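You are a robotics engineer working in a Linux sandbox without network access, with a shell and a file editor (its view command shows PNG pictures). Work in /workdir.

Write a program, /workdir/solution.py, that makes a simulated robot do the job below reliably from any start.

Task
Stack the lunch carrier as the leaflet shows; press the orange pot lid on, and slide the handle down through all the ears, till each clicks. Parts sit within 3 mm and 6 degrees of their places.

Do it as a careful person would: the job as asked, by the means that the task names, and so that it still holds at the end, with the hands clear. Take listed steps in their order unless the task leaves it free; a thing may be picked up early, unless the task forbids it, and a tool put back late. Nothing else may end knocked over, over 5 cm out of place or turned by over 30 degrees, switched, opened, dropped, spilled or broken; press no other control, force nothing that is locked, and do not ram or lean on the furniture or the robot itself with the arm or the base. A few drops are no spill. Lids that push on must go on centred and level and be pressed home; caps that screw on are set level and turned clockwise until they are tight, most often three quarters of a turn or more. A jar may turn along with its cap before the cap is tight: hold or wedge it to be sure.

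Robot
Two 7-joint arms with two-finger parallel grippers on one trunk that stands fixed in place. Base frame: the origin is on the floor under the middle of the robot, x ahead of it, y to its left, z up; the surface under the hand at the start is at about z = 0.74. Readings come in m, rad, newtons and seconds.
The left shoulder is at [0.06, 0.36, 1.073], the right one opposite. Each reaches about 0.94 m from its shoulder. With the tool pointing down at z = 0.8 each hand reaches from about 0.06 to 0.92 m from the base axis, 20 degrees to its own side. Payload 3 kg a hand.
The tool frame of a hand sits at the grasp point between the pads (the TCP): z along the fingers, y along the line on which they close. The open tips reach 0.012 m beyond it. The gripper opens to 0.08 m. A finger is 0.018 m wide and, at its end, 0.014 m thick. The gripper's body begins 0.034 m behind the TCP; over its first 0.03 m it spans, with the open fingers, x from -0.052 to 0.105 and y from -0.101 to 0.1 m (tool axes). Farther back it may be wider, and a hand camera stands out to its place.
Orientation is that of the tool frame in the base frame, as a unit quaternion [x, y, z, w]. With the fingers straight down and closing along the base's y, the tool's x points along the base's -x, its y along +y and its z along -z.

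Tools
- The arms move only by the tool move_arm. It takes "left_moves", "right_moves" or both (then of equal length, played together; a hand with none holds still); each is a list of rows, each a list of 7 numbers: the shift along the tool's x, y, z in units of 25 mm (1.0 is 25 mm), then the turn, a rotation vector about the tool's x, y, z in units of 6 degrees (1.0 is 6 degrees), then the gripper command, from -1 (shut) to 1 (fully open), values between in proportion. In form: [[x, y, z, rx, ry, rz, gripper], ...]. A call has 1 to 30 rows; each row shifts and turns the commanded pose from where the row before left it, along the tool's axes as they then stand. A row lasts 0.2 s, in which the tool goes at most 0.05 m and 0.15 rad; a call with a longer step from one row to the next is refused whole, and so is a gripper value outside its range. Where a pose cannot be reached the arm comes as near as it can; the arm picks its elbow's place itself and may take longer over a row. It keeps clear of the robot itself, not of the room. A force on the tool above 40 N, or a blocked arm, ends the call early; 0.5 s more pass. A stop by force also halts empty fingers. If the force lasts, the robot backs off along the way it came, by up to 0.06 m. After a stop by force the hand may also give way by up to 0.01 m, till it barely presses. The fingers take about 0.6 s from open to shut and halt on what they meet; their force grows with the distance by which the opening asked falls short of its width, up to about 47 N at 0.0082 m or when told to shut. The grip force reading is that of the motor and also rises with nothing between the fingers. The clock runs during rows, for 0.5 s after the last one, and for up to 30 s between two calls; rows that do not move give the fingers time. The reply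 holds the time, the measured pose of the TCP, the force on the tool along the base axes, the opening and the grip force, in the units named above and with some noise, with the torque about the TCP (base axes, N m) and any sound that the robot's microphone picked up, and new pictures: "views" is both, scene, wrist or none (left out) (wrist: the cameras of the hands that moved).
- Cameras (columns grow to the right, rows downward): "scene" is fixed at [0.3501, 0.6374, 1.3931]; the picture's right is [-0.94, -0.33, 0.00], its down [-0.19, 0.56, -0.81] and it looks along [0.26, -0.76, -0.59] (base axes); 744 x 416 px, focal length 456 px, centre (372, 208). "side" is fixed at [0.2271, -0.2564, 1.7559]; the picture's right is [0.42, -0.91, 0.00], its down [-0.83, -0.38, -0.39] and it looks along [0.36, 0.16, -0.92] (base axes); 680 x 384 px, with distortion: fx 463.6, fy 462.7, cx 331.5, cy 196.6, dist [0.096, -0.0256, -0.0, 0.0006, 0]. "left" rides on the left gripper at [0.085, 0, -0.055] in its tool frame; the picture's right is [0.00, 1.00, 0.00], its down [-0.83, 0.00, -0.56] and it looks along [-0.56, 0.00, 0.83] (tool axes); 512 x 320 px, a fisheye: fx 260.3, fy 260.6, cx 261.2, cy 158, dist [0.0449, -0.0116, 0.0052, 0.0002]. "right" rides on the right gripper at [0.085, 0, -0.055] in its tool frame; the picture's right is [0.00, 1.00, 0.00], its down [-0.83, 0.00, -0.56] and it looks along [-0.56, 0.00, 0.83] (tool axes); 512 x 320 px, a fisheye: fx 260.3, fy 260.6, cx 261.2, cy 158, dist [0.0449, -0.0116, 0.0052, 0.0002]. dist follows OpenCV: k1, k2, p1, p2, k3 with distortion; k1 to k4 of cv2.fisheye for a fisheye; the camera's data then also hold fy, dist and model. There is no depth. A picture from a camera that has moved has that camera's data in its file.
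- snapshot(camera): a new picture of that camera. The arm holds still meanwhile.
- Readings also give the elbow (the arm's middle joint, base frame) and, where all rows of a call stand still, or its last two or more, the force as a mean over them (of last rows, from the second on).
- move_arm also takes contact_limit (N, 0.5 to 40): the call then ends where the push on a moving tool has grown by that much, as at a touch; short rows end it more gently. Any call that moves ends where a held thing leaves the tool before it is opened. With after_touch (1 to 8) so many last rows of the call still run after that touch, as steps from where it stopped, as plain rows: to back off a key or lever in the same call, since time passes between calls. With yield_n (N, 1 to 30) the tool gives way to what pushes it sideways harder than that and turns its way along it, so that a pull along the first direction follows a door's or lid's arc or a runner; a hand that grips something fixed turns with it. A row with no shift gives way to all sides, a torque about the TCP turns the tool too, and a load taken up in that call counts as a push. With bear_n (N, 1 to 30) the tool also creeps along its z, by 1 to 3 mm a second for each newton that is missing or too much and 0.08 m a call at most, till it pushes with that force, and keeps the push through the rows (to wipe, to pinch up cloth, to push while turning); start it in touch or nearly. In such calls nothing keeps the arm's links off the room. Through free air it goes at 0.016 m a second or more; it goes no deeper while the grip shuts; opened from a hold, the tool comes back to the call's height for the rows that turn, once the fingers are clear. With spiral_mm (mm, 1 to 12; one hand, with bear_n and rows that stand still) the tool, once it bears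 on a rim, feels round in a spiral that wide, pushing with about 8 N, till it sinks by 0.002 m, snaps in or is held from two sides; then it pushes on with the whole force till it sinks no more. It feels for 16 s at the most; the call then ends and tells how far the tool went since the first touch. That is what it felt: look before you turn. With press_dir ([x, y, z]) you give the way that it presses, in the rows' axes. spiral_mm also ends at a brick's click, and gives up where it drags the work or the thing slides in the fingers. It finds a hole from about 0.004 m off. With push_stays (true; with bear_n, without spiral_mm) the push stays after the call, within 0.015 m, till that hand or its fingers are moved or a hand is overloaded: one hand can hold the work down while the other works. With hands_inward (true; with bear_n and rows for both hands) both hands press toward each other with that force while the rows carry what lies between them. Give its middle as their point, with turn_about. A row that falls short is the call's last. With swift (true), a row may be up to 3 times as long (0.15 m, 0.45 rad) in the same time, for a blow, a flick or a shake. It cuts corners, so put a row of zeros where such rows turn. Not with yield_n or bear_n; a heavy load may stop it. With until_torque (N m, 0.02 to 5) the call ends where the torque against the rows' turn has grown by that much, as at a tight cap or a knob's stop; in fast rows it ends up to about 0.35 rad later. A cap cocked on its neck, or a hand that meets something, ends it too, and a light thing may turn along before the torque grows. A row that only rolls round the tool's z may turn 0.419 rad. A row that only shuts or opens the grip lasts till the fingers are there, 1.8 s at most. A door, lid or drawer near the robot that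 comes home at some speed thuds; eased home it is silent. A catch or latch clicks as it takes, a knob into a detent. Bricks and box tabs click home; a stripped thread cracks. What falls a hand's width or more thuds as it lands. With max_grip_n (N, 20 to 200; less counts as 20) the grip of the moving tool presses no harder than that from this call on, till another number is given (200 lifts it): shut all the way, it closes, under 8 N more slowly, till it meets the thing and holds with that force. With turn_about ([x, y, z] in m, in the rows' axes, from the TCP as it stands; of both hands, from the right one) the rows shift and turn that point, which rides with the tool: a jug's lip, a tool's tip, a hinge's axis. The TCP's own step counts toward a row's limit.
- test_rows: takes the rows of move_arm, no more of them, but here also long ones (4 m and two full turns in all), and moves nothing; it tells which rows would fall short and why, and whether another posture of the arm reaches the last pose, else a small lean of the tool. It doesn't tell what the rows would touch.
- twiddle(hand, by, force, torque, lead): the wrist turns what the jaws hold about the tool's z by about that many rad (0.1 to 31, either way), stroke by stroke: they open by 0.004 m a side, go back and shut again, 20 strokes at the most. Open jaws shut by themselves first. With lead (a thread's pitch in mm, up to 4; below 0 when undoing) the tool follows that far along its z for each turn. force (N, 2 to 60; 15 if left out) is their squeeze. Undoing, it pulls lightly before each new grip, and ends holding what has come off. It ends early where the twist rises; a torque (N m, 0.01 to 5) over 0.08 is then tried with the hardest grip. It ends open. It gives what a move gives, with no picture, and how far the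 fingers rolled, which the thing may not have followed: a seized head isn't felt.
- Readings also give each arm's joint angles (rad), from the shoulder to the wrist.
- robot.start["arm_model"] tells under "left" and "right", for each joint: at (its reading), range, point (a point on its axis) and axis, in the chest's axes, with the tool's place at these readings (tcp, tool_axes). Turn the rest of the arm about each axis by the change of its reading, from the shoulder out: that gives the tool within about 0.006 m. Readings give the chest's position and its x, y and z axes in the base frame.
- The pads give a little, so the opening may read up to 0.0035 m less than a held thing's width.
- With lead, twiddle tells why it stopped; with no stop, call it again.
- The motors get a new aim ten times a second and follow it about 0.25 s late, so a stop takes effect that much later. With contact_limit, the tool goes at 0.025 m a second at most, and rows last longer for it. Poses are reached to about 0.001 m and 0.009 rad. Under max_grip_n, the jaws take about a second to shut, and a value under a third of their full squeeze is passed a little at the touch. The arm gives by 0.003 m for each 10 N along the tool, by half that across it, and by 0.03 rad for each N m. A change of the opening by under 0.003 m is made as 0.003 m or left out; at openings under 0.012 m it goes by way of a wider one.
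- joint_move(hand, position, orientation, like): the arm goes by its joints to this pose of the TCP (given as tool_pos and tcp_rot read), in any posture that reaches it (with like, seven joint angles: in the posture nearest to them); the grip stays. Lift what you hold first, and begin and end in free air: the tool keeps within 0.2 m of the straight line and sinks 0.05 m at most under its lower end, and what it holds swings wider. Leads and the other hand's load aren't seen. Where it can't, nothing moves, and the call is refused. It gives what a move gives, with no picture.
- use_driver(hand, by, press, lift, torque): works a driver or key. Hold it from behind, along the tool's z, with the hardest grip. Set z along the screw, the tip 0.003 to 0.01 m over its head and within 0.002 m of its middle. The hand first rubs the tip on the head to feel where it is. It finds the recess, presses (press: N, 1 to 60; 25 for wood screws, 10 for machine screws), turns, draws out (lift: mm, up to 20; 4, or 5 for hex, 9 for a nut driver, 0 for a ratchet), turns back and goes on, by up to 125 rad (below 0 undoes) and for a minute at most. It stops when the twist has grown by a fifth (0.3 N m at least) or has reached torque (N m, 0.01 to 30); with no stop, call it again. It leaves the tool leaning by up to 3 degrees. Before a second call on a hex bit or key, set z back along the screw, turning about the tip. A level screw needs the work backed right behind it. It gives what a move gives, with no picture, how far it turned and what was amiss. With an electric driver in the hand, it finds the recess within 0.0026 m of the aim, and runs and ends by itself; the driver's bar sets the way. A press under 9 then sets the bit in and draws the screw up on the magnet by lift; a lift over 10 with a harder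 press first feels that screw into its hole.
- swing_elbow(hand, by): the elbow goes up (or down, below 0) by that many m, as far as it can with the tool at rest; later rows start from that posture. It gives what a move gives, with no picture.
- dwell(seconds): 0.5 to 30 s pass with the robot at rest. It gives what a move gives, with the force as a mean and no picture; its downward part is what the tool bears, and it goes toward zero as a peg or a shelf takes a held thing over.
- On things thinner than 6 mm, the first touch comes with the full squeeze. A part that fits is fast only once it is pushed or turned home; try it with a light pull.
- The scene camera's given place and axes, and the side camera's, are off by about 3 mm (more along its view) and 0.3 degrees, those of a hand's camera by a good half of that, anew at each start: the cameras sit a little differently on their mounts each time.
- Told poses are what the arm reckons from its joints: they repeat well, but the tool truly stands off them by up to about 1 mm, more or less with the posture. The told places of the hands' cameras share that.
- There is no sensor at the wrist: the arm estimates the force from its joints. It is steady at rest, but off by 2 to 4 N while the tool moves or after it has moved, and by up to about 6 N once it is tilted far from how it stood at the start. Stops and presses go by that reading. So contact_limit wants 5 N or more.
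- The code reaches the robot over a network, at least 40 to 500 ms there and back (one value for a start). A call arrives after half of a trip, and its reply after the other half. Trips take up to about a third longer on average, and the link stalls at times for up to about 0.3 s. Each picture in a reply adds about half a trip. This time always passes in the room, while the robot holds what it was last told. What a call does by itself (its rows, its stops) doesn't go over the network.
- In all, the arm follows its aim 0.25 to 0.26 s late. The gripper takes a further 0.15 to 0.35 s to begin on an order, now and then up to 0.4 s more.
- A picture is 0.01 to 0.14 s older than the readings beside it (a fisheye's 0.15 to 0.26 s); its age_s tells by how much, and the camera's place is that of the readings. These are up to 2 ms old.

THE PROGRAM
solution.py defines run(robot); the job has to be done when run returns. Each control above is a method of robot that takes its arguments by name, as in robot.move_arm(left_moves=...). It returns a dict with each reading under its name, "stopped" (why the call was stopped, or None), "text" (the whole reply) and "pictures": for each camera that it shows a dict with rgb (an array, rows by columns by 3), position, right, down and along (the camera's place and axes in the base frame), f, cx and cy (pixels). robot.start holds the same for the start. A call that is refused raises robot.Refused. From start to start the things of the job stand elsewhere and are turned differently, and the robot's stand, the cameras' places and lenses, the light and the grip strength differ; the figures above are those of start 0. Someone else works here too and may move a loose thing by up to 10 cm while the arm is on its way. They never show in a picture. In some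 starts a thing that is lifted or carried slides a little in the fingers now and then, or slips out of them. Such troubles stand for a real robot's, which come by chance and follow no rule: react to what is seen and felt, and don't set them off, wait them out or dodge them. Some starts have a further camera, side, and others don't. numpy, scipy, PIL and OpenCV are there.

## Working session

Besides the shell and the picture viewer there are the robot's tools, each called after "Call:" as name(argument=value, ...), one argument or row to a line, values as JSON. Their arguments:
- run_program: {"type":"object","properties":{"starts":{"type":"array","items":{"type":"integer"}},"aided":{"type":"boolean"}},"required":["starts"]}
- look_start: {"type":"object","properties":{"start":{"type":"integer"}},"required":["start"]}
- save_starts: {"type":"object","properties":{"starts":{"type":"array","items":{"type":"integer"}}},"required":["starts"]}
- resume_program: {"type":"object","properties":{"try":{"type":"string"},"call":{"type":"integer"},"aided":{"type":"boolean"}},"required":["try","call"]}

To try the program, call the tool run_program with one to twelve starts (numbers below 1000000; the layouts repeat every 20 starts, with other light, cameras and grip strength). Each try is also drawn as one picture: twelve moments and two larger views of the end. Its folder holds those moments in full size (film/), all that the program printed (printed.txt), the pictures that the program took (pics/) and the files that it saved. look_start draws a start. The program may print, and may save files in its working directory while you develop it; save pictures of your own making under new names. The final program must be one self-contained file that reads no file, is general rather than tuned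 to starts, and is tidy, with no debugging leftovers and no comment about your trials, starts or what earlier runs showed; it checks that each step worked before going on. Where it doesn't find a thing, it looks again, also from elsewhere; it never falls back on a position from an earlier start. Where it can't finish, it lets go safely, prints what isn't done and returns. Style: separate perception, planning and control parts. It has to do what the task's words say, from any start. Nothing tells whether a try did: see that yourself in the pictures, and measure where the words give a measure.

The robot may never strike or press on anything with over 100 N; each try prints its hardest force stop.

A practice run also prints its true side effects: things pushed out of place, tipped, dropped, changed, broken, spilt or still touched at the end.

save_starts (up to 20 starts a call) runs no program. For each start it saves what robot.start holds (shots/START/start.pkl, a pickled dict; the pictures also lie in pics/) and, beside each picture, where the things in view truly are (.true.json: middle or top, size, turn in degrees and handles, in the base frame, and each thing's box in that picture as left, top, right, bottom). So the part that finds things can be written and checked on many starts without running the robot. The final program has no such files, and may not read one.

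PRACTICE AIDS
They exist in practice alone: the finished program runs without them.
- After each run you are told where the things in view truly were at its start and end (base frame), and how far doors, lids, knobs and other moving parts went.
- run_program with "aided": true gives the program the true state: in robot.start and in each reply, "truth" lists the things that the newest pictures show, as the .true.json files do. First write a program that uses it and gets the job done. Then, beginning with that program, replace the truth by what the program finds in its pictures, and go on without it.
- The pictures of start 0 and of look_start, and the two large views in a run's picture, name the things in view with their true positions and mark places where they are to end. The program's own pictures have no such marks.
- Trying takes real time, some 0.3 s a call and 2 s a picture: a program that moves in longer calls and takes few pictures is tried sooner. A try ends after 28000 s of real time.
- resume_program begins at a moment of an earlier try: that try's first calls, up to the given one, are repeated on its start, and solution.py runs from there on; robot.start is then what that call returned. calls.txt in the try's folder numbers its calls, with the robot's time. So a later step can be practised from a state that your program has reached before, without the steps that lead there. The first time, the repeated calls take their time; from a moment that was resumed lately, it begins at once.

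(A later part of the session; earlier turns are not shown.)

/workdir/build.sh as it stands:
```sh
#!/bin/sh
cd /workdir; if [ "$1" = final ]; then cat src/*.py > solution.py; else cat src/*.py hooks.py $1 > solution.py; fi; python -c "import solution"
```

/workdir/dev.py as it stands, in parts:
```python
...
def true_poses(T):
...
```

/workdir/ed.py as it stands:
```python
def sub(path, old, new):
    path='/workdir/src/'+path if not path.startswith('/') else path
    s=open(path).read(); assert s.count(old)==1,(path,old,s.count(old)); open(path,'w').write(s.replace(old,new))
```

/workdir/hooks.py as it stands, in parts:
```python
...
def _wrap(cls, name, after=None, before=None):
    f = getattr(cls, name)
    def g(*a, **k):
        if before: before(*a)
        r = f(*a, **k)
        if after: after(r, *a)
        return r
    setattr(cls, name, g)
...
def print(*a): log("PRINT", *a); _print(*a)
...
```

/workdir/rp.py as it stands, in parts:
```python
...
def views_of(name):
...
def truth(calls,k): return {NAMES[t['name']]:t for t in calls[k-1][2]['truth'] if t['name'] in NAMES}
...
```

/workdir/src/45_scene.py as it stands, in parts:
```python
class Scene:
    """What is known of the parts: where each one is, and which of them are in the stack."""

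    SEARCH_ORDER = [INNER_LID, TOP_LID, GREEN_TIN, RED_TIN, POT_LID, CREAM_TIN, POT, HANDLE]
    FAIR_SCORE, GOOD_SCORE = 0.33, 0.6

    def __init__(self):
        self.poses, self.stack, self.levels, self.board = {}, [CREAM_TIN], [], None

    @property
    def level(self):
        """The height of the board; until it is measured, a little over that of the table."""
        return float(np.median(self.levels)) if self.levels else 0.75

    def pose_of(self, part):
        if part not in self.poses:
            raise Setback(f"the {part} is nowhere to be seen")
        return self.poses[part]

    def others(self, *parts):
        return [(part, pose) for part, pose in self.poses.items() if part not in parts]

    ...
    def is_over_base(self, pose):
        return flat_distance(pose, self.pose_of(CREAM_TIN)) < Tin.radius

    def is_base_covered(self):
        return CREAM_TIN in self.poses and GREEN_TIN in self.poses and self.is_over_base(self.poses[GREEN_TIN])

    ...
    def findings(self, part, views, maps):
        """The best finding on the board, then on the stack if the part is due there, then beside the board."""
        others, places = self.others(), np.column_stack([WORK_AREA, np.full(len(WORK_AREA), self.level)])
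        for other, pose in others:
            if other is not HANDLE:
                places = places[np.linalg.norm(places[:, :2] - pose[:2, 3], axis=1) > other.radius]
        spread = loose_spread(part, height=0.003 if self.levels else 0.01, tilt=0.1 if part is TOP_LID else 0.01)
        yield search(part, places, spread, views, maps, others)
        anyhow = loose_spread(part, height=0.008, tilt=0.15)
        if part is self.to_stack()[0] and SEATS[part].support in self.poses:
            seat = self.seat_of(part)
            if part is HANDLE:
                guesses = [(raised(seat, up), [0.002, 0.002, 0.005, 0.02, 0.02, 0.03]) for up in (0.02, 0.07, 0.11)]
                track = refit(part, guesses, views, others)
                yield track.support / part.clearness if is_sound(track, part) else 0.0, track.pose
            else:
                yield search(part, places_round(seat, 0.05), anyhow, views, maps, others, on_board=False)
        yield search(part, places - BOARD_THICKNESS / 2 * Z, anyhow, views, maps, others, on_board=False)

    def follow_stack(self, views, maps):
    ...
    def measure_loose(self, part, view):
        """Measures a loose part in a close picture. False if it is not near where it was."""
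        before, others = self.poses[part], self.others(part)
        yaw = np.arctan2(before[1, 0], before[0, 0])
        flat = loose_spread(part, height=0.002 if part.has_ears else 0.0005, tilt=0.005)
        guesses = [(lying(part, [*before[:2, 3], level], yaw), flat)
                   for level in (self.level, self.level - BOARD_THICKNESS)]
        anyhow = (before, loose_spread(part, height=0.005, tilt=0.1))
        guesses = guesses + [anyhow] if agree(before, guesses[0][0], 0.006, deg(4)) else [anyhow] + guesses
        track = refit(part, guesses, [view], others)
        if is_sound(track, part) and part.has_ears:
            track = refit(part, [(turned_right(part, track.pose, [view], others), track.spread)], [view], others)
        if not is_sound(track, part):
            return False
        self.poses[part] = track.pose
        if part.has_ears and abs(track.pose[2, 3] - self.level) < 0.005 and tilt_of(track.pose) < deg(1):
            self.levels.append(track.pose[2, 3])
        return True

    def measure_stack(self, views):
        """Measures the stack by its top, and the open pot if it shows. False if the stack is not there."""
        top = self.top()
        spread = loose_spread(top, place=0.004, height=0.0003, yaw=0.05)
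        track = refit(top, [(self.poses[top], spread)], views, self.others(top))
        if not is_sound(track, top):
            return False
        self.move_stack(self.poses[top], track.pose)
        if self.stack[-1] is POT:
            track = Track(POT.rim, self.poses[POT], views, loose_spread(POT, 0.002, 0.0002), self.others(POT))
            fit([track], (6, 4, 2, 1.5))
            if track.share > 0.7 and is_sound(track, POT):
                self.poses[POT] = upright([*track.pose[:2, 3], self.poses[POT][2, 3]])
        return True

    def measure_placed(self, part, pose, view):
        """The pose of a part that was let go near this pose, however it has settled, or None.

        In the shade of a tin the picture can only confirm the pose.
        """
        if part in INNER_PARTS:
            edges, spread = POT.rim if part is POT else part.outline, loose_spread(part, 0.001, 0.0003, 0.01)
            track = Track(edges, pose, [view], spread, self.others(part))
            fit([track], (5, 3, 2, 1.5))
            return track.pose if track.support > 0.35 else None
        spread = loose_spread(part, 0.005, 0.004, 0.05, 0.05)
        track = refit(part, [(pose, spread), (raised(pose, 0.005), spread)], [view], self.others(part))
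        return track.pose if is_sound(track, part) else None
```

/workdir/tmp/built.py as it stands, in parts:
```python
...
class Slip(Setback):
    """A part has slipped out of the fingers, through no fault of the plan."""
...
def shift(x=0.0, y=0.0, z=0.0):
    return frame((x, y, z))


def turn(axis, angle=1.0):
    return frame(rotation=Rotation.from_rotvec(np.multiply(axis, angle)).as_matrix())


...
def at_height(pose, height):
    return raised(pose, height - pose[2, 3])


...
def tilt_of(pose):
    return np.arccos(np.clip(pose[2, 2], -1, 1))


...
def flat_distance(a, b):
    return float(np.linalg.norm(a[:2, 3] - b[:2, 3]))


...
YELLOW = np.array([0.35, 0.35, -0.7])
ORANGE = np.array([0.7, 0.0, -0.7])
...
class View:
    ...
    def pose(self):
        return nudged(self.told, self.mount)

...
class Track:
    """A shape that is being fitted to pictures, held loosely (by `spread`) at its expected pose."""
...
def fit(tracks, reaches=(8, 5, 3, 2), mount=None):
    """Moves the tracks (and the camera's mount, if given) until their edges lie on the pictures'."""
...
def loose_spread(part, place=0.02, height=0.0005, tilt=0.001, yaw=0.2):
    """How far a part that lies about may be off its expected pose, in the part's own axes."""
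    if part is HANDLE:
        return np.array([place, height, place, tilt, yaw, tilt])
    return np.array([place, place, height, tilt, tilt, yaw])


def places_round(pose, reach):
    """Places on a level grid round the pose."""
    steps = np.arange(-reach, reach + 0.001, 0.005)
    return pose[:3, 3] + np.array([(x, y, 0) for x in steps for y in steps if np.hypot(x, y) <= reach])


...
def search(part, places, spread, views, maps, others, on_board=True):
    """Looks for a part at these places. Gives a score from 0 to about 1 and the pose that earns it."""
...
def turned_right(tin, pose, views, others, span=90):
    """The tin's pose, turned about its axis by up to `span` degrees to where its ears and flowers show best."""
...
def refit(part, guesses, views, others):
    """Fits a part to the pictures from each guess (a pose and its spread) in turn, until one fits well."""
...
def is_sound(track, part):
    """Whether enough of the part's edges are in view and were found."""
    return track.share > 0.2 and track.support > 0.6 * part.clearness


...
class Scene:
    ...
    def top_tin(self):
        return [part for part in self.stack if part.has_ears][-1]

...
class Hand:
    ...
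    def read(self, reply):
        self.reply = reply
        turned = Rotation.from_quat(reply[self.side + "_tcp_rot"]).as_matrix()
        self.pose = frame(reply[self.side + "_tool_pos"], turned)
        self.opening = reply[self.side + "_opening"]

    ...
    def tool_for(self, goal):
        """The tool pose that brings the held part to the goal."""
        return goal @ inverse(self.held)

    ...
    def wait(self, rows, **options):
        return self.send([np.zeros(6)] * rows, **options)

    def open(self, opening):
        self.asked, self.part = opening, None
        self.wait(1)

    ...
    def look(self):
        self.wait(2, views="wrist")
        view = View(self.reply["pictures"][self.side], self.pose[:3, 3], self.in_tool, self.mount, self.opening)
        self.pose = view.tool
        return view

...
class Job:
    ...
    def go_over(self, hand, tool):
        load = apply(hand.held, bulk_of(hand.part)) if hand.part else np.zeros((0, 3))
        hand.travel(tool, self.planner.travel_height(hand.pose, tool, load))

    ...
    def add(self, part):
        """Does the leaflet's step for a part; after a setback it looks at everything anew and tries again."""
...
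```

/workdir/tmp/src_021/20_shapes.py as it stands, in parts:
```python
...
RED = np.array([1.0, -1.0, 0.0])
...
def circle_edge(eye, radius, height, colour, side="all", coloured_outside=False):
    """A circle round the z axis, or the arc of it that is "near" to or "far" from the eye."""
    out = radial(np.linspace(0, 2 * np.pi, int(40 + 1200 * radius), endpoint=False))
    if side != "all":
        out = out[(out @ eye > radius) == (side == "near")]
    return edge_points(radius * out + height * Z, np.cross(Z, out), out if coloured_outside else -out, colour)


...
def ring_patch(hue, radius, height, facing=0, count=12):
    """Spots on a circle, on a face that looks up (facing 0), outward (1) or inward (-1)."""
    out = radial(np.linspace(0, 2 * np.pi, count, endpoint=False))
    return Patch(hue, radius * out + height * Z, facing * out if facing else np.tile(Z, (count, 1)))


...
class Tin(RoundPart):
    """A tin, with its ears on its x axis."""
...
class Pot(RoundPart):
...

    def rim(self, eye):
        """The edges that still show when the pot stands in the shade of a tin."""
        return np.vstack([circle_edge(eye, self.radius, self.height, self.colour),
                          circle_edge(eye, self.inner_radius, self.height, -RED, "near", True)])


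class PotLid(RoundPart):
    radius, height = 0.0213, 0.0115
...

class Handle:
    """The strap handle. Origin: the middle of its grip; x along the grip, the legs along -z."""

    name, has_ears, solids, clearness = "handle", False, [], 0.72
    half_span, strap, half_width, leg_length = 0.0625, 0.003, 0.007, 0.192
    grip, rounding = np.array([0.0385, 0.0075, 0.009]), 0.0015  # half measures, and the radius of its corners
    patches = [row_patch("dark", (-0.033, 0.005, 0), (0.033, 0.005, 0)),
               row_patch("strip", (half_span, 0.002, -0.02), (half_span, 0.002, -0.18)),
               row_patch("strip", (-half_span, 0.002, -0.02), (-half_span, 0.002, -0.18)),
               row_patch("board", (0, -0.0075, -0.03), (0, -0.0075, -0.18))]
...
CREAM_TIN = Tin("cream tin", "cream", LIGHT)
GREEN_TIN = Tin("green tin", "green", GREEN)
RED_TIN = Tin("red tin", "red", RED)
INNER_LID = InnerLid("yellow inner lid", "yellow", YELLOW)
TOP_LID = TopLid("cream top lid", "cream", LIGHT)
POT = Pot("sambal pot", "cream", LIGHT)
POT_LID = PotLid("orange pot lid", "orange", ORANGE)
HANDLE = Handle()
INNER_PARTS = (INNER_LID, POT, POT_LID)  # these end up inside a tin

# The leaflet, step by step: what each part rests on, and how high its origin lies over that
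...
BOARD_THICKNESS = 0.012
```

```bash
cd /workdir && cp -r src tmp/src_023 && cat > tmp/e1.py <<'E'
import sys; sys.path.insert(0,'/workdir')
from ed import sub
sub('20_shapes.py','''
    def rim(self, eye):
        """The edges that still show when the pot stands in the shade of a tin."""
        return np.vstack([circle_edge(eye, self.radius, self.height, self.colour),
                          circle_edge(eye, self.inner_radius, self.height, -RED, "near", True)])

''','''
''')
sub('20_shapes.py','''class Handle:
''','''class ShadedInnerLid(InnerLid):
    clearness = 0.65


class ShadedPot(Pot):
    patches = [ring_patch("sambal", 0.005, 0.021, count=4)]

    def outline(self, eye):
        return np.vstack([circle_edge(eye, self.radius, self.height, self.colour),
                          circle_edge(eye, self.inner_radius, self.height, -RED, "near", True)])


class ShadedPotLid(PotLid):
    def outline(self, eye):
        return circle_edge(eye, self.radius, self.height, self.colour)


class Handle:
''')
sub('20_shapes.py','''INNER_PARTS = (INNER_LID, POT, POT_LID)  # these end up inside a tin
''','''
# The parts that end up inside a tin, as they look there: dim, and with walls too dark to show.
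INNER_PARTS = {part: shaded(part.name, part.hue, part.colour)
               for part, shaded in ((INNER_LID, ShadedInnerLid), (POT, ShadedPot), (POT_LID, ShadedPotLid))}
''')
E
python tmp/e1.py
cat > t32.py <<'E'
"""inner parts in the shade: free fits vs truth"""
from rp import *
import re,sys
for name in ['023_start10','023_start12','023_start13']+[os.path.basename(d) for d in sorted(glob.glob('runs/021_*'))]:
    calls,view=views_of(name)
    log=open(f'runs/{name}/log.txt').read()
    res={p:[] for p in INNER_PARTS}
    for k,c in enumerate(calls,1):
        if not c[2].get('pictures'): continue
        T=truth(calls,k)
        h=next(iter(c[2]['pictures']))
        if c[2][h+'_tool_pos'][2]>1.02: continue
        P=true_poses({t['name']:t for t in c[2]['truth']})
        for part,sh in INNER_PARTS.items():
            if part not in P: continue
            z=P[part][2,3]; want={INNER_LID:.827,POT:.854,POT_LID:.8755}[part]
            if abs(z-want)>0.003: continue
            if part is INNER_LID and any(p[2,3]>0.8 for q,p in P.items() if q is RED_TIN): continue
            if part is POT and any(p[2,3]>0.8 for q,p in P.items() if q is POT_LID): continue
            if any(p[2,3]>0.8 for q,p in P.items() if q is TOP_LID): continue
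            v=view(k)
            if np.linalg.norm(v.tool[:2,3]-P[part][:2,3])>0.03: continue
            oth=[(q,p) for q,p in P.items() if q is not part and q is not HANDLE]
            g=P[part]@shift(.001,-.001,-.002)@turn(X,.03)
            t=refit(sh,[(g,loose_spread(part,height=0.005,tilt=0.1))],[v],oth)
            t2=refit(sh,[(P[part],loose_spread(part,0.004,0.0003,0.01))],[v],oth)
            res[part].append(np.r_[t.support,t.share,(t.pose-P[part])[:3,3]*1000,np.degrees(tilt_of(t.pose)),t2.support,(t2.pose-P[part])[:2,3]*1000])
    for part,r in res.items():
        if r: r=np.array(r); print(name,str(part)[:6],len(r),'mean',r.mean(0),'minsup %.2f %.2f'%(r[:,0].min(),r[:,6].min()),'max dz %.1f tilt %.1f'%(abs(r[:,4]).max(),r[:,5].max()))
E
python t32.py
```

```text
023_start10 yellow 8 mean [ 0.63  0.7  -1.11 -0.95  0.83  1.73  0.62  0.51 -0.31] minsup 0.53 0.58 max dz 1.8 tilt 2.6
023_start10 sambal 5 mean [ 0.97  1.    0.03 -0.03  1.4   0.74  0.96  0.83  0.48] minsup 0.95 0.91 max dz 1.9 tilt 1.2
023_start10 orange 32 mean [ 0.92  1.   -0.85 -0.57  0.48  1.83  0.91 -0.78 -0.66] minsup 0.84 0.74 max dz 1.9 tilt 2.6
023_start12 yellow 4 mean [ 0.64  0.71 -2.6  -1.62  0.78  2.48  0.64 -0.69 -0.16] minsup 0.55 0.62 max dz 1.7 tilt 2.9
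023_start12 sambal 4 mean [ 0.97  1.   -0.05  0.07  1.64  0.45  0.97  1.11  0.41] minsup 0.97 0.97 max dz 2.3 tilt 0.6
023_start12 orange 12 mean [ 0.91  1.   -0.9   0.1  -0.06  1.3   0.91 -1.03  0.05] minsup 0.83 0.85 max dz 1.6 tilt 2.2
023_start13 yellow 10 mean [ 0.71  0.78  0.1  -0.77 -0.36  1.62  0.68 -0.17 -0.43] minsup 0.57 0.56 max dz 2.8 tilt 4.1
023_start13 sambal 4 mean [ 0.98  1.   -0.43 -0.23  1.28  0.49  0.98  0.4   0.01] minsup 0.98 0.98 max dz 1.5 tilt 0.6
023_start13 orange 5 mean [ 0.92  1.   -0.37 -0.   -0.46  1.29  0.9  -0.72 -0.07] minsup 0.87 0.86 max dz 1.0 tilt 2.2
021_start11 yellow 2 mean [ 0.87  0.76  0.49  0.   -0.3   0.1   0.84  0.17 -0.19] minsup 0.76 0.70 max dz 1.0 tilt 0.2
021_start11 sambal 1 mean [ 0.98  1.   -0.49  0.15  1.82  0.14  0.97  0.9   0.24] minsup 0.98 0.97 max dz 1.8 tilt 0.1
021_start11 orange 1 mean [ 0.89  1.   -0.02  0.19 -0.51  0.23  0.9  -0.37  0.13] minsup 0.89 0.90 max dz 0.5 tilt 0.2
021_start15 yellow 1 mean [ 0.7   0.81  0.94  0.26 -1.19  0.31  0.66 -0.2   0.36] minsup 0.70 0.66 max dz 1.2 tilt 0.3
021_start15 sambal 1 mean [ 0.98  1.   -0.06  0.15  0.64  0.49  0.95  0.44  0.39] minsup 0.98 0.95 max dz 0.6 tilt 0.5
021_start15 orange 1 mean [ 0.85  1.   -0.39  0.07 -1.2   1.89  0.76 -1.84 -0.15] minsup 0.85 0.76 max dz 1.2 tilt 1.9
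021_start16 yellow 2 mean [ 0.79  0.81 -2.5  -1.38  0.38  1.96  0.81 -1.26 -0.55] minsup 0.58 0.63 max dz 0.8 tilt 3.2
021_start16 sambal 1 mean [ 0.97  1.   -1.25 -0.31  0.86  0.54  0.97 -0.52 -0.02] minsup 0.97 0.97 max dz 0.9 tilt 0.5
021_start16 orange 1 mean [ 0.87  1.   -2.75 -0.29  0.12  1.75  0.87 -2.82 -0.44] minsup 0.87 0.87 max dz 0.1 tilt 1.7
021_start17 yellow 2 mean [ 0.81  0.73 -1.05 -1.56  0.97  1.18  0.79  0.33 -0.49] minsup 0.63 0.60 max dz 1.9 tilt 2.2
021_start17 sambal 1 mean [ 0.94  1.    0.15 -0.12  2.2   0.44  0.87  2.06  0.34] minsup 0.94 0.87 max dz 2.2 tilt 0.4
021_start17 orange 1 mean [0.73 1.   0.09 0.04 0.27 0.68 0.73 0.38 0.1 ] minsup 0.73 0.73 max dz 0.3 tilt 0.7
021_start18 yellow 1 mean [ 0.63  0.87  0.7   0.08 -0.99  0.17  0.62  0.2   0.03] minsup 0.63 0.62 max dz 1.0 tilt 0.2
021_start18 sambal 1 mean [ 0.98  1.    0.16 -0.7   1.09  0.11  0.98  0.96 -0.41] minsup 0.98 0.98 max dz 1.1 tilt 0.1
021_start18 orange 1 mean [ 0.95  1.   -1.3  -0.67  0.27  1.33  0.92 -1.3  -0.73] minsup 0.95 0.92 max dz 0.3 tilt 1.3
021_start19 yellow 1 mean [ 0.67  0.8   1.34  0.13 -1.97  0.42  0.6  -1.05 -0.12] minsup 0.67 0.60 max dz 2.0 tilt 0.4
021_start19 sambal 1 mean [ 0.98  1.   -0.72  0.11  1.47  0.61  0.98  0.65  0.34] minsup 0.98 0.98 max dz 1.5 tilt 0.6
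021_start19 orange 1 mean [ 0.83  1.   -2.01  0.2  -0.19  2.15  0.87 -2.14  0.09] minsup 0.83 0.87 max dz 0.2 tilt 2.1
021_start47 yellow 1 mean [ 0.65  0.72 -1.95 -0.75  1.37  2.61  0.65  1.19 -0.28] minsup 0.65 0.65 max dz 1.4 tilt 2.6
021_start47 sambal 1 mean [ 0.97  1.    0.58 -0.25  1.33  0.32  0.95  1.44 -0.47] minsup 0.97 0.95 max dz 1.3 tilt 0.3
021_start47 orange 1 mean [ 0.94  1.   -1.63 -0.31  0.18  0.74  0.94 -1.63 -0.32] minsup 0.94 0.94 max dz 0.2 tilt 0.7
021_start49 yellow 1 mean [ 0.7   0.79  2.34  0.85 -1.88  1.25  0.7  -0.38 -0.79] minsup 0.70 0.70 max dz 1.9 tilt 1.2
021_start49 sambal 1 mean [ 0.98  1.    0.04 -0.08  0.85  0.49  0.98  0.57  0.06] minsup 0.98 0.98 max dz 0.8 tilt 0.5
021_start49 orange 1 mean [ 0.81  1.   -0.35 -0.83 -0.75  2.57  0.81 -1.22 -0.97] minsup 0.81 0.81 max dz 0.7 tilt 2.6
021_start50 yellow 1 mean [ 0.66  0.72 -3.82 -0.46  2.38  2.79  0.72  0.35  0.4 ] minsup 0.66 0.72 max dz 2.4 tilt 2.8
021_start50 sambal 1 mean [ 0.98  1.   -0.69  0.43  1.56  0.44  0.98  0.4   0.89] minsup 0.98 0.98 max dz 1.6 tilt 0.4
021_start50 orange 1 mean [ 0.89  1.   -0.75  0.24 -0.66  0.82  0.94 -1.2   0.04] minsup 0.89 0.94 max dz 0.7 tilt 0.8
021_start53 yellow 2 mean [ 0.82  0.73 -0.95 -0.76  1.05  1.39  0.79  0.32  0.1 ] minsup 0.65 0.59 max dz 1.3 tilt 2.5
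021_start53 sambal 1 mean [ 0.98  1.   -0.54  0.32  2.36  0.37  0.95  0.92  0.78] minsup 0.98 0.95 max dz 2.4 tilt 0.4
021_start53 orange 1 mean [ 0.88  1.   -0.92  0.31  0.92  1.63  0.76 -0.23  0.45] minsup 0.88 0.76 max dz 0.9 tilt 1.6
```

```bash
cd /workdir && cat > t33.py <<'E'
"""inner parts in the shade: bias in camera-relative terms"""
from rp import *
import re,sys
S={p:[] for p in INNER_PARTS}
for name in ['023_start10','023_start12','023_start13']+[os.path.basename(d) for d in sorted(glob.glob('runs/021_*'))]:
    calls,view=views_of(name); n={p:0 for p in INNER_PARTS}
    for k,c in enumerate(calls,1):
        if not c[2].get('pictures'): continue
        h=next(iter(c[2]['pictures']))
        if c[2][h+'_tool_pos'][2]>1.02: continue
        P=true_poses({t['name']:t for t in c[2]['truth']})
        for part,sh in INNER_PARTS.items():
            if part not in P or n[part]>2: continue
            z=P[part][2,3]; want={INNER_LID:.827,POT:.8543,POT_LID:.8756}[part]
            if abs(z-want)>0.003: continue
            if part is INNER_LID and any(p[2,3]>0.8 for q,p in P.items() if q is RED_TIN): continue
            if part is POT and any(p[2,3]>0.8 for q,p in P.items() if q is POT_LID): continue
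            if any(p[2,3]>0.8 for q,p in P.items() if q is TOP_LID): continue
            v=view(k)
            if np.linalg.norm(v.tool[:2,3]-P[part][:2,3])>0.03 or c[2][h+'_opening']<0.03: continue
            n[part]+=1
            S[part].append((v,at_height(P[part],want),[(q,p) for q,p in P.items() if q is not part and q is not HANDLE]))
def test(part,edges,label):
    R=[]
    for v,g,oth in S[part]:
        a=(g-v.pose)[:3,3]*[1,1,0]; a/=np.linalg.norm(a); b=np.cross(Z,a)
        t=Track(edges,g,[v],loose_spread(part,0.001,0.0003,0.01),oth); fit([t],(5,3,2,1.5))
        u=Track(edges,g,[v],loose_spread(part,0.02,0.005,0.1),oth); fit([u],(8,5,3,2,1.5))
        R.append([t.support,(t.pose-g)[:3,3]@a*1000,(t.pose-g)[:3,3]@b*1000,u.support,(u.pose-g)[:3,3]@a*1000,(u.pose-g)[2,3]*1000,np.degrees(u.pose[:3,2]@a)])
    R=np.array(R); print(label,len(R),R.mean(0),R.std(0))
test(POT_LID,POT_LID.outline,'old')
for r,h in [(.0213,.0115),(.021,.0115),(.0213,.0105),(.0216,.0105),(.0213,.0095),(.0216,.0095)]:
    test(POT_LID,lambda e:circle_edge(e,r,h,ORANGE),f'lid {r} {h}')
test(POT,INNER_PARTS[POT].outline,'pot')
test(INNER_LID,INNER_LID.outline,'yellow')
for r,h in [(.0515,.003),(.051,.003),(.0505,.003),(.052,.003),(.051,.002)]:
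    test(INNER_LID,lambda e:circle_edge(e,r,h,YELLOW),f'yellow {r} {h}')
    test(INNER_LID,lambda e:circle_edge(e,r,h,YELLOW,'far'),f'  far {r} {h}')
E
python t33.py
```

```text
old 19 [ 0.77 -0.47  0.03  0.78  0.6  -1.01  1.86] [0.08 0.53 0.34 0.07 2.6  2.15 3.12]
lid 0.0213 0.0115 19 [ 0.83 -0.61  0.02  0.88 -1.02  0.43 -0.75] [0.08 0.6  0.34 0.06 0.74 0.6  0.95]
lid 0.021 0.0115 19 [ 0.7  -0.31  0.11  0.89 -2.15  1.93 -0.84] [0.11 0.54 0.36 0.06 0.74 0.63 0.93]
lid 0.0213 0.0105 19 [ 0.77  0.24  0.07  0.88 -0.99  1.38 -0.78] [0.1  0.56 0.37 0.06 0.74 0.59 0.94]
lid 0.0216 0.0105 19 [ 0.88 -0.03 -0.01  0.88  0.13 -0.11 -0.71] [0.07 0.62 0.33 0.06 0.75 0.6  0.97]
lid 0.0213 0.0095 19 [ 0.7   0.94  0.16  0.88 -0.98  2.35 -0.84] [0.11 0.59 0.4  0.06 0.75 0.59 0.94]
lid 0.0216 0.0095 19 [ 0.82  0.77  0.03  0.88  0.15  0.84 -0.76] [0.08 0.6  0.37 0.06 0.76 0.6  0.96]
pot 19 [ 0.97  0.52  0.14  0.97 -0.29  1.17 -0.05] [0.02 0.5  0.28 0.01 0.48 0.51 0.34]
yellow 19 [ 0.63 -0.1  -0.16  0.67 -0.73  0.16 -0.1 ] [0.04 0.54 0.36 0.04 1.72 1.43 0.4 ]
yellow 0.0515 0.003 19 [ 0.62 -0.09 -0.16  0.66 -0.8   0.18 -0.2 ] [0.04 0.54 0.36 0.04 1.57 1.43 0.46]
  far 0.0515 0.003 19 [ 0.69 -0.1  -0.16  0.74  0.11 -0.44 -0.01] [0.04 0.54 0.36 0.05 1.68 1.29 0.34]
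yellow 0.051 0.003 19 [0.65 0.09 0.28 0.65 0.2  0.26 0.47] [0.04 0.56 0.35 0.04 2.18 1.51 1.14]
  far 0.051 0.003 19 [0.74 0.08 0.28 0.75 0.2  0.08 0.12] [0.04 0.57 0.35 0.04 1.22 1.13 0.27]
yellow 0.0505 0.003 19 [0.62 0.24 0.69 0.61 1.34 0.42 1.34] [0.06 0.58 0.37 0.06 1.8  1.24 1.25]
  far 0.0505 0.003 19 [ 0.73  0.24  0.7   0.76 -0.43  1.03  0.09] [0.05 0.58 0.37 0.04 1.03 0.85 0.3 ]
yellow 0.052 0.003 19 [ 0.58 -0.34 -0.62  0.66 -0.13 -0.85 -0.14] [0.04 0.48 0.32 0.04 1.45 1.47 0.39]
  far 0.052 0.003 19 [ 0.62 -0.34 -0.62  0.72 -0.22 -0.78 -0.16] [0.03 0.48 0.32 0.06 1.45 1.44 0.36]
yellow 0.051 0.002 19 [ 0.64  0.71  0.59  0.65 -0.33  1.48  0.18] [0.04 0.56 0.36 0.05 2.09 1.46 0.92]
  far 0.051 0.002 19 [0.74 0.71 0.59 0.75 0.22 1.04 0.09] [0.03 0.56 0.36 0.04 1.21 1.11 0.28]
```

```bash
cd /workdir && cat > tmp/e1.py <<'E'
import sys; sys.path.insert(0,'/workdir')
from ed import sub
sub('20_shapes.py','''class ShadedInnerLid(InnerLid):
    clearness = 0.65

''','''class ShadedInnerLid(InnerLid):
    clearness = 0.75

    def outline(self, eye):
        return circle_edge(eye, 0.0512, self.thickness, self.colour, "far")

''')
sub('20_shapes.py','''        return np.vstack([circle_edge(eye, self.radius, self.height, self.colour),
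                          circle_edge(eye, self.inner_radius, self.height, -RED, "near", True)])


class ShadedPotLid(PotLid):
    def outline(self, eye):
        return circle_edge(eye, self.radius, self.height, self.colour)
''','''        return np.vstack([circle_edge(eye, self.radius, 0.0281, self.colour),
                          circle_edge(eye, self.inner_radius, 0.0281, -RED, "near", True)])


class ShadedPotLid(PotLid):
    def outline(self, eye):
        return circle_edge(eye, 0.0216, 0.0105, self.colour)
''')
sub('45_scene.py','''    def is_base_covered(self):''','''    def look_of(self, part, pose):
        """The shape that stands for the part in pictures when it is at this pose."""
        return INNER_PARTS[part] if part in INNER_PARTS and self.is_over_base(pose) else part

    def is_base_covered(self):''')
sub('45_scene.py','''        return flat_distance(pose, self.pose_of(CREAM_TIN)) < Tin.radius''','''        return CREAM_TIN in self.poses and flat_distance(pose, self.poses[CREAM_TIN]) < Tin.radius''')
sub('45_scene.py','''        return CREAM_TIN in self.poses and GREEN_TIN in self.poses and self.is_over_base(self.poses[GREEN_TIN])''','''        return GREEN_TIN in self.poses and self.is_over_base(self.poses[GREEN_TIN])''')
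sub('45_scene.py','''                yield search(part, places_round(seat, 0.05), anyhow, views, maps, others, on_board=False)
        yield search(part, places - BOARD_THICKNESS / 2 * Z, anyhow, views, maps, others, on_board=False)
''','''                look = self.look_of(part, seat)
                yield search(look, places_round(seat, 0.05), anyhow, views, maps, others, on_board=False)
        score, pose = search(part, places - BOARD_THICKNESS / 2 * Z, anyhow, views, maps, others, on_board=False)
        yield self.OFF_BOARD_TRUST * score, pose
''')
sub('45_scene.py','''    FAIR_SCORE, GOOD_SCORE = 0.33, 0.6
''','''    FAIR_SCORE, GOOD_SCORE = 0.33, 0.6
    OFF_BOARD_TRUST = 0.75  # without the board round it, other things are more easily taken for a part
''')
sub('45_scene.py','''        track = refit(part, guesses, [view], others)
        if is_sound(track, part) and part.has_ears:
            track = refit(part, [(turned_right(part, track.pose, [view], others), track.spread)], [view], others)
        if not is_sound(track, part):
            return False
''','''        look = self.look_of(part, before)
        track = refit(look, guesses, [view], others)
        if is_sound(track, look) and part.has_ears:
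            track = refit(part, [(turned_right(part, track.pose, [view], others), track.spread)], [view], others)
        if not is_sound(track, look):
            return False
''')
sub('45_scene.py','''            track = Track(POT.rim, self.poses[POT], views, loose_spread(POT, 0.002, 0.0002), self.others(POT))
''','''            spread = loose_spread(POT, 0.002, 0.0002)
            track = Track(INNER_PARTS[POT].outline, self.poses[POT], views, spread, self.others(POT))
''')
sub('45_scene.py','''            edges, spread = POT.rim if part is POT else part.outline, loose_spread(part, 0.001, 0.0003, 0.01)
            track = Track(edges, pose, [view], spread, self.others(part))
            fit([track], (5, 3, 2, 1.5))
            return track.pose if track.support > 0.35 else None
''','''            look = INNER_PARTS[part]
            track = Track(look.outline, pose, [view], loose_spread(part, 0.001, 0.0003, 0.01), self.others(part))
            fit([track], (5, 3, 2, 1.5))
            return track.pose if is_sound(track, look) else None
''')
E
python tmp/e1.py; sed -i 's/^test(POT_LID,POT_LID.outline.*/for p in INNER_PARTS: test(p,INNER_PARTS[p].outline,str(p))\nsys.exit()/; s/print(label,len(R),R.mean(0),R.std(0))/print(label,len(R),R.mean(0),R.std(0),R[:,0].min())/' t33.py; python t33.py
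```

```text
yellow inner lid 19 [ 0.73  0.04  0.13  0.75  0.08 -0.05  0.04] [0.04 0.55 0.37 0.05 1.51 1.23 0.37] 0.6552917483758596
sambal pot 19 [ 0.97  0.12  0.12  0.97 -0.31  0.59 -0.05] [0.02 0.52 0.28 0.01 0.49 0.51 0.34] 0.9151431547760819
orange pot lid 19 [ 0.88 -0.03 -0.01  0.88  0.13 -0.11 -0.71] [0.07 0.62 0.33 0.06 0.75 0.6  0.97] 0.7442346932057853
```

```bash
cd /workdir && cat slips.py; python slips.py 'runs/0[12][019]_*' 2>&1 | cut -c1-170 | head -60
```

```text
import pickle,glob,numpy as np,sys,re
np.set_printoptions(precision=0,suppress=True,linewidth=200)
for f in sorted(p for pat in sys.argv[1:] for p in glob.glob(f'runs/{pat}/rec.pkl')):
    st,calls=pickle.load(open(f,'rb')); log=open(f[:-7]+'log.txt').read(); parts=re.findall(r'the ([a-z ]*) slipped',log.replace('Setback with the','')); parts=[p.split(': the ')[-1] for p in parts]; i=0; g=None
    for k,(n,kw,r) in enumerate(calls):
        h='left' if 'left_moves' in kw else 'right'
        if 'max_grip_n' in kw: g=(k,r['time'],np.array(r[h+'_tool_pos']))
        if 'left the tool' in str(r.get('stopped')):
            print(f[5:16],k+1,parts[i] if i<len(parts) else '?','calls',k-g[0],'t %.1f'%(r['time']-g[1]),(np.array(r[h+'_tool_pos'])-g[2])*1000,[l for l in r['text'].splitlines() if 'heard' in l]); i+=1
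```

```bash
cd /workdir && python slips.py '019_*' '020_*' '021_*' '022_*' '023_*' 2>&1 | cut -c1-170 | head -60
```

```text
019_start0/ 24 cream tin calls 6 t 9.6 [80. 18. 42.] []
019_start0/ 152 orange pot lid calls 3 t 3.8 [ -1.  -1. 112.] []
019_start0/ 208 cream top lid calls 3 t 3.6 [-0. -0. 99.] []
019_start0/ 233 cream top lid calls 4 t 5.2 [ 26. -58. 171.] ['heard: thud']
019_start0/ 280 handle calls 3 t 5.6 [ -2.  -0. 351.] ['heard: thud']
019_start0/ 304 handle calls 2 t 2.3 [-0.  1. 24.] []
020_start42 153 cream top lid calls 3 t 4.2 [  1.   0. 169.] ['heard: thud']
020_start42 178 cream top lid calls 4 t 7.7 [ 143. -335.  170.] ['heard: thud']
020_start42 225 handle calls 3 t 3.9 [ -0.   1. 137.] []
020_start42 250 handle calls 2 t 2.5 [ 0.  0. 25.] []
020_start44 60 yellow inner lid calls 4 t 5.4 [ -33. -102.  122.] ['heard: thud']
020_start44 143 sambal pot calls 2 t 2.5 [ 0.  0. 25.] []
020_start44 242 cream top lid calls 2 t 2.3 [ 1.  1. 25.] []
020_start44 290 handle calls 4 t 9.9 [ 86. 138. 357.] ['heard: thud']
020_start47 56 green tin calls 3 t 4.8 [-0.  1. 70.] []
020_start47 206 cream top lid calls 4 t 6.8 [  47. -126.  169.] ['heard: thud']
020_start47 229 cream top lid calls 2 t 2.7 [ 0. -0. 25.] []
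020_start47 276 handle calls 3 t 5.8 [ -0.  -0. 283.] ['heard: thud']
020_start53 228 handle calls 3 t 4.8 [ -1.  -1. 208.] ['heard: thud']
020_start53 254 handle calls 3 t 5.8 [ -2.   0. 317.] ['heard: thud']
020_start53 336 handle calls 60 t 144.2 [-18.  26.  74.] []
020_start54 22 cream tin calls 4 t 5.0 [40. -6. 76.] []
020_start54 46 cream tin calls 4 t 5.3 [49.  6. 75.] []
020_start54 228 handle calls 3 t 3.6 [ -1.   1. 120.] []
021_start50 37 green tin calls 3 t 3.4 [-0. -1. 77.] []
021_start50 242 handle calls 3 t 4.0 [  0.  -1. 161.] ['heard: thud']
021_start53 176 cream top lid calls 4 t 6.6 [  -0. -176.  170.] ['heard: thud']
022_start13 20 cream tin calls 2 t 2.6 [ 0.  0. 24.] []
022_start13 75 green tin calls 3 t 3.9 [ 0. -1. 96.] []
022_start14 21 cream tin calls 3 t 3.3 [ 0. -0. 67.] []
```

```bash
cd /workdir && cat > force_b.py <<'E'

# ---- dev: the lids are dropped once, on or beside the stack ----
DONE = set()
def _drop(s, hand, goal):
    part = hand.part
    if part in (INNER_LID, POT_LID, TOP_LID) and part not in DONE:
        DONE.add(part)
        rng = np.random.default_rng(int(abs(s.scene.poses[CREAM_TIN][0, 3]) * 1e7) + len(DONE))
        d = rng.uniform(0, 0.075 if part is POT_LID else 0.11)
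        rim = s.scene.poses[s.scene.top_tin()][2, 3] + Tin.height
        end = hand.tool_for(at_height(goal, rim + 0.04))
        way = (hand.pose - end)[:3, 3] * [1, 1, 0]; way /= np.linalg.norm(way)
        s.go_over(hand, shift(*(d * way)) @ end)
        hand.open(0.07); hand.wait(3)
        print("DROP", part, "%.0f" % (d * 1000))
        r = hand.look()
        print("   ", [(t["name"][:9], np.round((np.array(t["centre"]) - s.scene.poses[CREAM_TIN][:3, 3]) * 1000).tolist(), t.get("tilt")) for t in hand.reply.get("truth", []) if t["name"] == part.name])
        raise Slip("FORCED")
_wrap(Job, "put_in_stack", before=_drop)
E
./build.sh force_b.py
```

```text
(no output)
```

Call:
run_program(
  starts=[1,4,6,8,11,15],
  aided=true,
)

```text
start 1: the program ran to its end; ended at 637 s after 259 calls; force stops 0; side effects: none; picture: runs/024_start1/film.png
truly, at the start (base frame, m): cream rice tin middle [0.656, -0.118, 0.779], turned -10.0 degrees; green vegetable tin middle [0.646, 0.122, 0.779], turned -90.0 degrees; yellow inner lid middle [0.647, 0.277, 0.761], turned -90.0 degrees; red tempeh tin middle [0.468, 0.104, 0.779], turned -95.0 degrees; sambal pot middle [0.531, -0.029, 0.766], turned 118.0 degrees; cream top lid middle [0.442, 0.287, 0.768], turned 143.0 degrees; orange pot lid middle [0.492, -0.159, 0.757], turned 143.0 degrees; strap handle middle [0.569, -0.308, 0.76], turned -90.0 degrees; lunch carrier leaflet middle [0.911, 0.154, 0.873], turned -94.0 degrees; grey work board middle [0.56, -0.078, 0.746], turned -90.0 degrees
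truly, at the end (base frame, m): cream rice tin middle [0.656, -0.118, 0.779], turned -10.0 degrees; green vegetable tin middle [0.657, -0.119, 0.827], turned 169.0 degrees; yellow inner lid middle [0.657, 0.016, 0.761], turned 111.0 degrees; red tempeh tin middle [0.468, 0.104, 0.779], turned -95.0 degrees; sambal pot middle [0.531, -0.029, 0.766], turned 118.0 degrees; cream top lid middle [0.442, 0.287, 0.768], turned 143.0 degrees; orange pot lid middle [0.492, -0.159, 0.757], turned 143.0 degrees; strap handle middle [0.569, -0.308, 0.76], turned -90.0 degrees
DROP yellow inner lid 75
    [('yellow in', [0.0, 134.0, 9.0], 180)]
Setback with the yellow inner lid: FORCED.
Setback with the yellow inner lid: the fingers missed the yellow inner lid.
Setback with the yellow inner lid: the fingers missed the yellow inner lid.
Setback with the yellow inner lid: the fingers missed the yellow inner lid.
Setback with the yellow inner lid: the fingers missed the yellow inner lid.
Setback with the yellow inner lid: the fingers missed the yellow inner lid.
Setback with the yellow inner lid: the fingers missed the yellow inner lid.
Setback with the yellow inner lid: the fingers missed the yellow inner lid.
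Setback with the yellow inner lid: the fingers missed the yellow inner lid.
Setback with the yellow inner lid: the fingers missed the yellow inner lid.
Not done: yellow inner lid, red tin, sambal pot, orange pot lid, cream top lid, handle.

start 4: the program ran to its end; ended at 1113 s after 490 calls; force stops 0; side effects: none; picture: runs/024_start4/film.png
truly, at the start (base frame, m): cream rice tin middle [0.768, -0.093, 0.779], turned 93.0 degrees; green vegetable tin middle [0.737, 0.117, 0.779], turned -90.0 degrees; yellow inner lid middle [0.774, 0.288, 0.761], turned -6.0 degrees; red tempeh tin middle [0.527, 0.07, 0.779], turned -171.0 degrees; sambal pot middle [0.561, -0.08, 0.766], turned 161.0 degrees; cream top lid middle [0.563, 0.332, 0.768], turned -40.0 degrees; orange pot lid middle [0.57, -0.173, 0.757], turned 54.0 degrees; strap handle middle [0.662, -0.313, 0.76], turned -90.0 degrees; grey work board middle [0.652, -0.083, 0.746], turned -90.0 degrees; lunch carrier leaflet middle [0.981, 0.167, 0.873], turned -82.0 degrees
truly, at the end (base frame, m): cream rice tin middle [0.766, -0.095, 0.779], turned 176.0 degrees; green vegetable tin middle [0.766, -0.095, 0.827], turned -4.0 degrees; yellow inner lid middle [0.766, -0.095, 0.836], turned -16.0 degrees; red tempeh tin middle [0.765, -0.096, 0.875], turned 175.0 degrees; sambal pot middle [0.765, -0.096, 0.868], turned 156.0 degrees; cream top lid middle [0.563, 0.332, 0.768], turned -40.0 degrees; orange pot lid middle [0.736, -0.107, 0.881], turned 126.0 degrees; strap handle middle [0.662, -0.313, 0.76], turned -90.0 degrees
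DROP yellow inner lid 41
    [('yellow in', [-19.0, 35.0, 111.0], 0)]
Setback with the yellow inner lid: FORCED.
DROP orange pot lid 40
    [('orange po', [-30.0, -11.0, 129.0], 147)]
Setback with the orange pot lid: FORCED.
Setback with the orange pot lid: the orange pot lid has moved.
Setback with the orange pot lid: the orange pot lid is not where it was.
Setback with the orange pot lid: the orange pot lid is nowhere to be seen.
Setback with the orange pot lid: the orange pot lid is nowhere to be seen.
Setback with the orange pot lid: the orange pot lid is nowhere to be seen.
Setback with the orange pot lid: the orange pot lid is nowhere to be seen.
Setback with the orange pot lid: the orange pot lid is nowhere to be seen.
Setback with the orange pot lid: the orange pot lid is nowhere to be seen.
Setback with the orange pot lid: the orange pot lid is nowhere to be seen.
Not done: orange pot lid, cream top lid, handle.

start 6: the program ran to its end; ended at 1619 s after 836 calls; force stops 1, the hardest at 40 N; side effects: none; picture: runs/024_start6/film.png
truly, at the start (base frame, m): cream rice tin middle [0.71, -0.149, 0.779], turned 99.0 degrees; green vegetable tin middle [0.679, 0.015, 0.779], turned -89.0 degrees; yellow inner lid middle [0.676, 0.17, 0.761], turned -89.0 degrees; red tempeh tin middle [0.519, 0.012, 0.779], turned -89.0 degrees; sambal pot middle [0.493, -0.111, 0.766], turned -61.0 degrees; cream top lid middle [0.536, 0.233, 0.768], turned 99.0 degrees; orange pot lid middle [0.587, -0.239, 0.757], turned 140.0 degrees; strap handle middle [0.613, -0.416, 0.76], turned -89.0 degrees; grey work board middle [0.598, -0.186, 0.746], turned -89.0 degrees; lunch carrier leaflet middle [0.956, 0.05, 0.873], turned -99.0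 degrees
truly, at the end (base frame, m): cream rice tin middle [0.707, -0.15, 0.779], turned 175.0 degrees; green vegetable tin middle [0.707, -0.15, 0.827], turned 175.0 degrees; yellow inner lid middle [0.707, -0.15, 0.836], turned -89.0 degrees; red tempeh tin middle [0.706, -0.151, 0.875], turned 175.0 degrees; sambal pot middle [0.707, -0.151, 0.868], turned -69.0 degrees; cream top lid middle [0.536, 0.233, 0.768], turned 99.0 degrees; orange pot lid middle [0.57, -0.231, 0.757], turned 133.0 degrees; strap handle middle [0.613, -0.416, 0.76], turned -89.0 degrees
Setback with the yellow inner lid: the yellow inner lid is not where it was.
DROP yellow inner lid 10
    [('yellow in', [0.0, -0.0, 92.0], 13)]
Setback with the yellow inner lid: FORCED.
DROP orange pot lid 52
    [('orange po', [-74.0, -51.0, 5.0], 180)]
Setback with the orange pot lid: FORCED.
Setback with the orange pot lid: the orange pot lid does not go into its seat.
Setback with the orange pot lid: the orange pot lid does not go into its seat.
Setback with the orange pot lid: the orange pot lid does not go into its seat.
Setback with the orange pot lid: the orange pot lid does not go into its seat.
Setback with the orange pot lid: the orange pot lid does not go into its seat.
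Setback with the orange pot lid: the orange pot lid does not go into its seat.
Setback with the orange pot lid: the orange pot lid does not go into its seat.
Setback with the orange pot lid: the orange pot lid does not go into its seat.
Setback with the orange pot lid: the orange pot lid does not go into its seat.
Not done: orange pot lid, cream top lid, handle.

start 8: the program ran to its end; ended at 722 s after 320 calls; force stops 0; side effects: none; picture: runs/024_start8/film.png
truly, at the start (base frame, m): cream rice tin middle [0.659, -0.145, 0.779], turned 174.0 degrees; green vegetable tin middle [0.635, 0.121, 0.779], turned -91.0 degrees; yellow inner lid middle [0.637, 0.276, 0.761], turned -91.0 degrees; red tempeh tin middle [0.437, 0.055, 0.779], turned 7.0 degrees; sambal pot middle [0.449, -0.047, 0.766], turned -91.0 degrees; cream top lid middle [0.46, 0.297, 0.768], turned -167.0 degrees; orange pot lid middle [0.471, -0.132, 0.757], turned 61.0 degrees; strap handle middle [0.556, -0.308, 0.76], turned -91.0 degrees; grey work board middle [0.548, -0.078, 0.746], turned -91.0 degrees; lunch carrier leaflet middle [0.899, 0.141, 0.873], turned -97.0 degrees
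truly, at the end (base frame, m): cream rice tin middle [0.659, -0.16, 0.779], turned 175.0 degrees; green vegetable tin middle [0.659, -0.16, 0.827], turned 174.0 degrees; yellow inner lid middle [0.603, -0.01, 0.761], turned 138.0 degrees; red tempeh tin middle [0.437, 0.055, 0.779], turned 7.0 degrees; sambal pot middle [0.449, -0.047, 0.766], turned -91.0 degrees; cream top lid middle [0.46, 0.297, 0.768], turned -167.0 degrees; orange pot lid middle [0.471, -0.132, 0.757], turned 61.0 degrees; strap handle middle [0.556, -0.308, 0.76], turned -91.0 degrees
Setback with the green tin: the green tin slipped out of the fingers.
DROP yellow inner lid 80
    [('yellow in', [-56.0, 150.0, 9.0], 180)]
Setback with the yellow inner lid: FORCED.
Setback with the yellow inner lid: the fingers missed the yellow inner lid.
Setback with the yellow inner lid: the fingers missed the yellow inner lid.
Setback with the yellow inner lid: the fingers missed the yellow inner lid.
Setback with the yellow inner lid: the fingers missed the yellow inner lid.
Setback with the yellow inner lid: the fingers missed the yellow inner lid.
Setback with the yellow inner lid: the fingers missed the yellow inner lid.
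Setback with the yellow inner lid: the fingers missed the yellow inner lid.
Setback with the yellow inner lid: the fingers missed the yellow inner lid.
Setback with the yellow inner lid: the fingers missed the yellow inner lid.
Not done: yellow inner lid, red tin, sambal pot, orange pot lid, cream top lid, handle.

start 11: the program ran to its end; ended at 712 s after 295 calls; force stops 0; side effects: none; picture: runs/024_start11/film.png
truly, at the start (base frame, m): cream rice tin middle [0.668, -0.164, 0.779], turned -89.0 degrees; green vegetable tin middle [0.633, 0.107, 0.779], turned -90.0 degrees; yellow inner lid middle [0.633, 0.262, 0.761], turned -90.0 degrees; red tempeh tin middle [0.449, 0.061, 0.779], turned 84.0 degrees; sambal pot middle [0.445, -0.05, 0.766], turned -76.0 degrees; cream top lid middle [0.491, 0.291, 0.768], turned 47.0 degrees; orange pot lid middle [0.485, -0.166, 0.757], turned -132.0 degrees; strap handle middle [0.555, -0.323, 0.76], turned -90.0 degrees; lunch carrier leaflet middle [0.91, 0.163, 0.873], turned -89.0 degrees; grey work board middle [0.547, -0.093, 0.746], turned -90.0 degrees
truly, at the end (base frame, m): cream rice tin middle [0.667, -0.165, 0.779], turned -6.0 degrees; green vegetable tin middle [0.667, -0.165, 0.827], turned 174.0 degrees; yellow inner lid middle [0.537, -0.043, 0.761], turned 178.0 degrees; red tempeh tin middle [0.449, 0.061, 0.779], turned 84.0 degrees; sambal pot middle [0.445, -0.05, 0.766], turned -76.0 degrees; cream top lid middle [0.491, 0.291, 0.768], turned 47.0 degrees; orange pot lid middle [0.485, -0.166, 0.757], turned -132.0 degrees; strap handle middle [0.555, -0.323, 0.76], turned -90.0 degrees
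DROP yellow inner lid 103
    [('yellow in', [-130.0, 121.0, 9.0], 180)]
Setback with the yellow inner lid: FORCED.
Setback with the yellow inner lid: the fingers missed the yellow inner lid.
Setback with the yellow inner lid: the fingers missed the yellow inner lid.
Setback with the yellow inner lid: the fingers missed the yellow inner lid.
Setback with the yellow inner lid: the fingers missed the yellow inner lid.
Setback with the yellow inner lid: the fingers missed the yellow inner lid.
Setback with the yellow inner lid: the fingers missed the yellow inner lid.
Setback with the yellow inner lid: the fingers missed the yellow inner lid.
Setback with the yellow inner lid: the fingers missed the yellow inner lid.
Setback with the yellow inner lid: the fingers missed the yellow inner lid.
Not done: yellow inner lid, red tin, sambal pot, orange pot lid, cream top lid, handle.

start 15: the program ran to its end; ended at 637 s after 275 calls; force stops 0; side effects: none; picture: runs/024_start15/film.png
truly, at the start (base frame, m): cream rice tin middle [0.645, -0.121, 0.779], turned -175.0 degrees; green vegetable tin middle [0.721, 0.06, 0.779], turned -84.0 degrees; yellow inner lid middle [0.675, 0.215, 0.761], turned -88.0 degrees; red tempeh tin middle [0.479, 0.032, 0.779], turned -93.0 degrees; sambal pot middle [0.527, -0.102, 0.766], turned 16.0 degrees; cream top lid middle [0.516, 0.232, 0.768], turned -54.0 degrees; orange pot lid middle [0.503, -0.205, 0.757], turned -88.0 degrees; strap handle middle [0.618, -0.372, 0.76], turned -88.0 degrees; grey work board middle [0.601, -0.142, 0.746], turned -88.0 degrees
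truly, at the end (base frame, m): cream rice tin middle [0.661, -0.141, 0.779], turned 174.0 degrees; green vegetable tin middle [0.66, -0.141, 0.827], turned -5.0 degrees; yellow inner lid middle [0.655, -0.007, 0.761], turned 122.0 degrees; red tempeh tin middle [0.479, 0.032, 0.779], turned -93.0 degrees; sambal pot middle [0.527, -0.102, 0.766], turned 16.0 degrees; cream top lid middle [0.516, 0.232, 0.768], turned -54.0 degrees; orange pot lid middle [0.503, -0.205, 0.757], turned -88.0 degrees; strap handle middle [0.618, -0.372, 0.76], turned -88.0 degrees
DROP yellow inner lid 66
    [('yellow in', [-5.0, 134.0, 9.0], 180)]
Setback with the yellow inner lid: FORCED.
Setback with the yellow inner lid: the fingers missed the yellow inner lid.
Setback with the yellow inner lid: the fingers missed the yellow inner lid.
Setback with the yellow inner lid: the fingers missed the yellow inner lid.
Setback with the yellow inner lid: the fingers missed the yellow inner lid.
Setback with the yellow inner lid: the fingers missed the yellow inner lid.
Setback with the yellow inner lid: the fingers missed the yellow inner lid.
Setback with the yellow inner lid: the fingers missed the yellow inner lid.
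Setback with the yellow inner lid: the fingers missed the yellow inner lid.
Setback with the yellow inner lid: the fingers missed the yellow inner lid.
Not done: yellow inner lid, red tin, sambal pot, orange pot lid, cream top lid, handle.
```

```bash
cd /workdir
./build.sh
```

```text
(no output)
```

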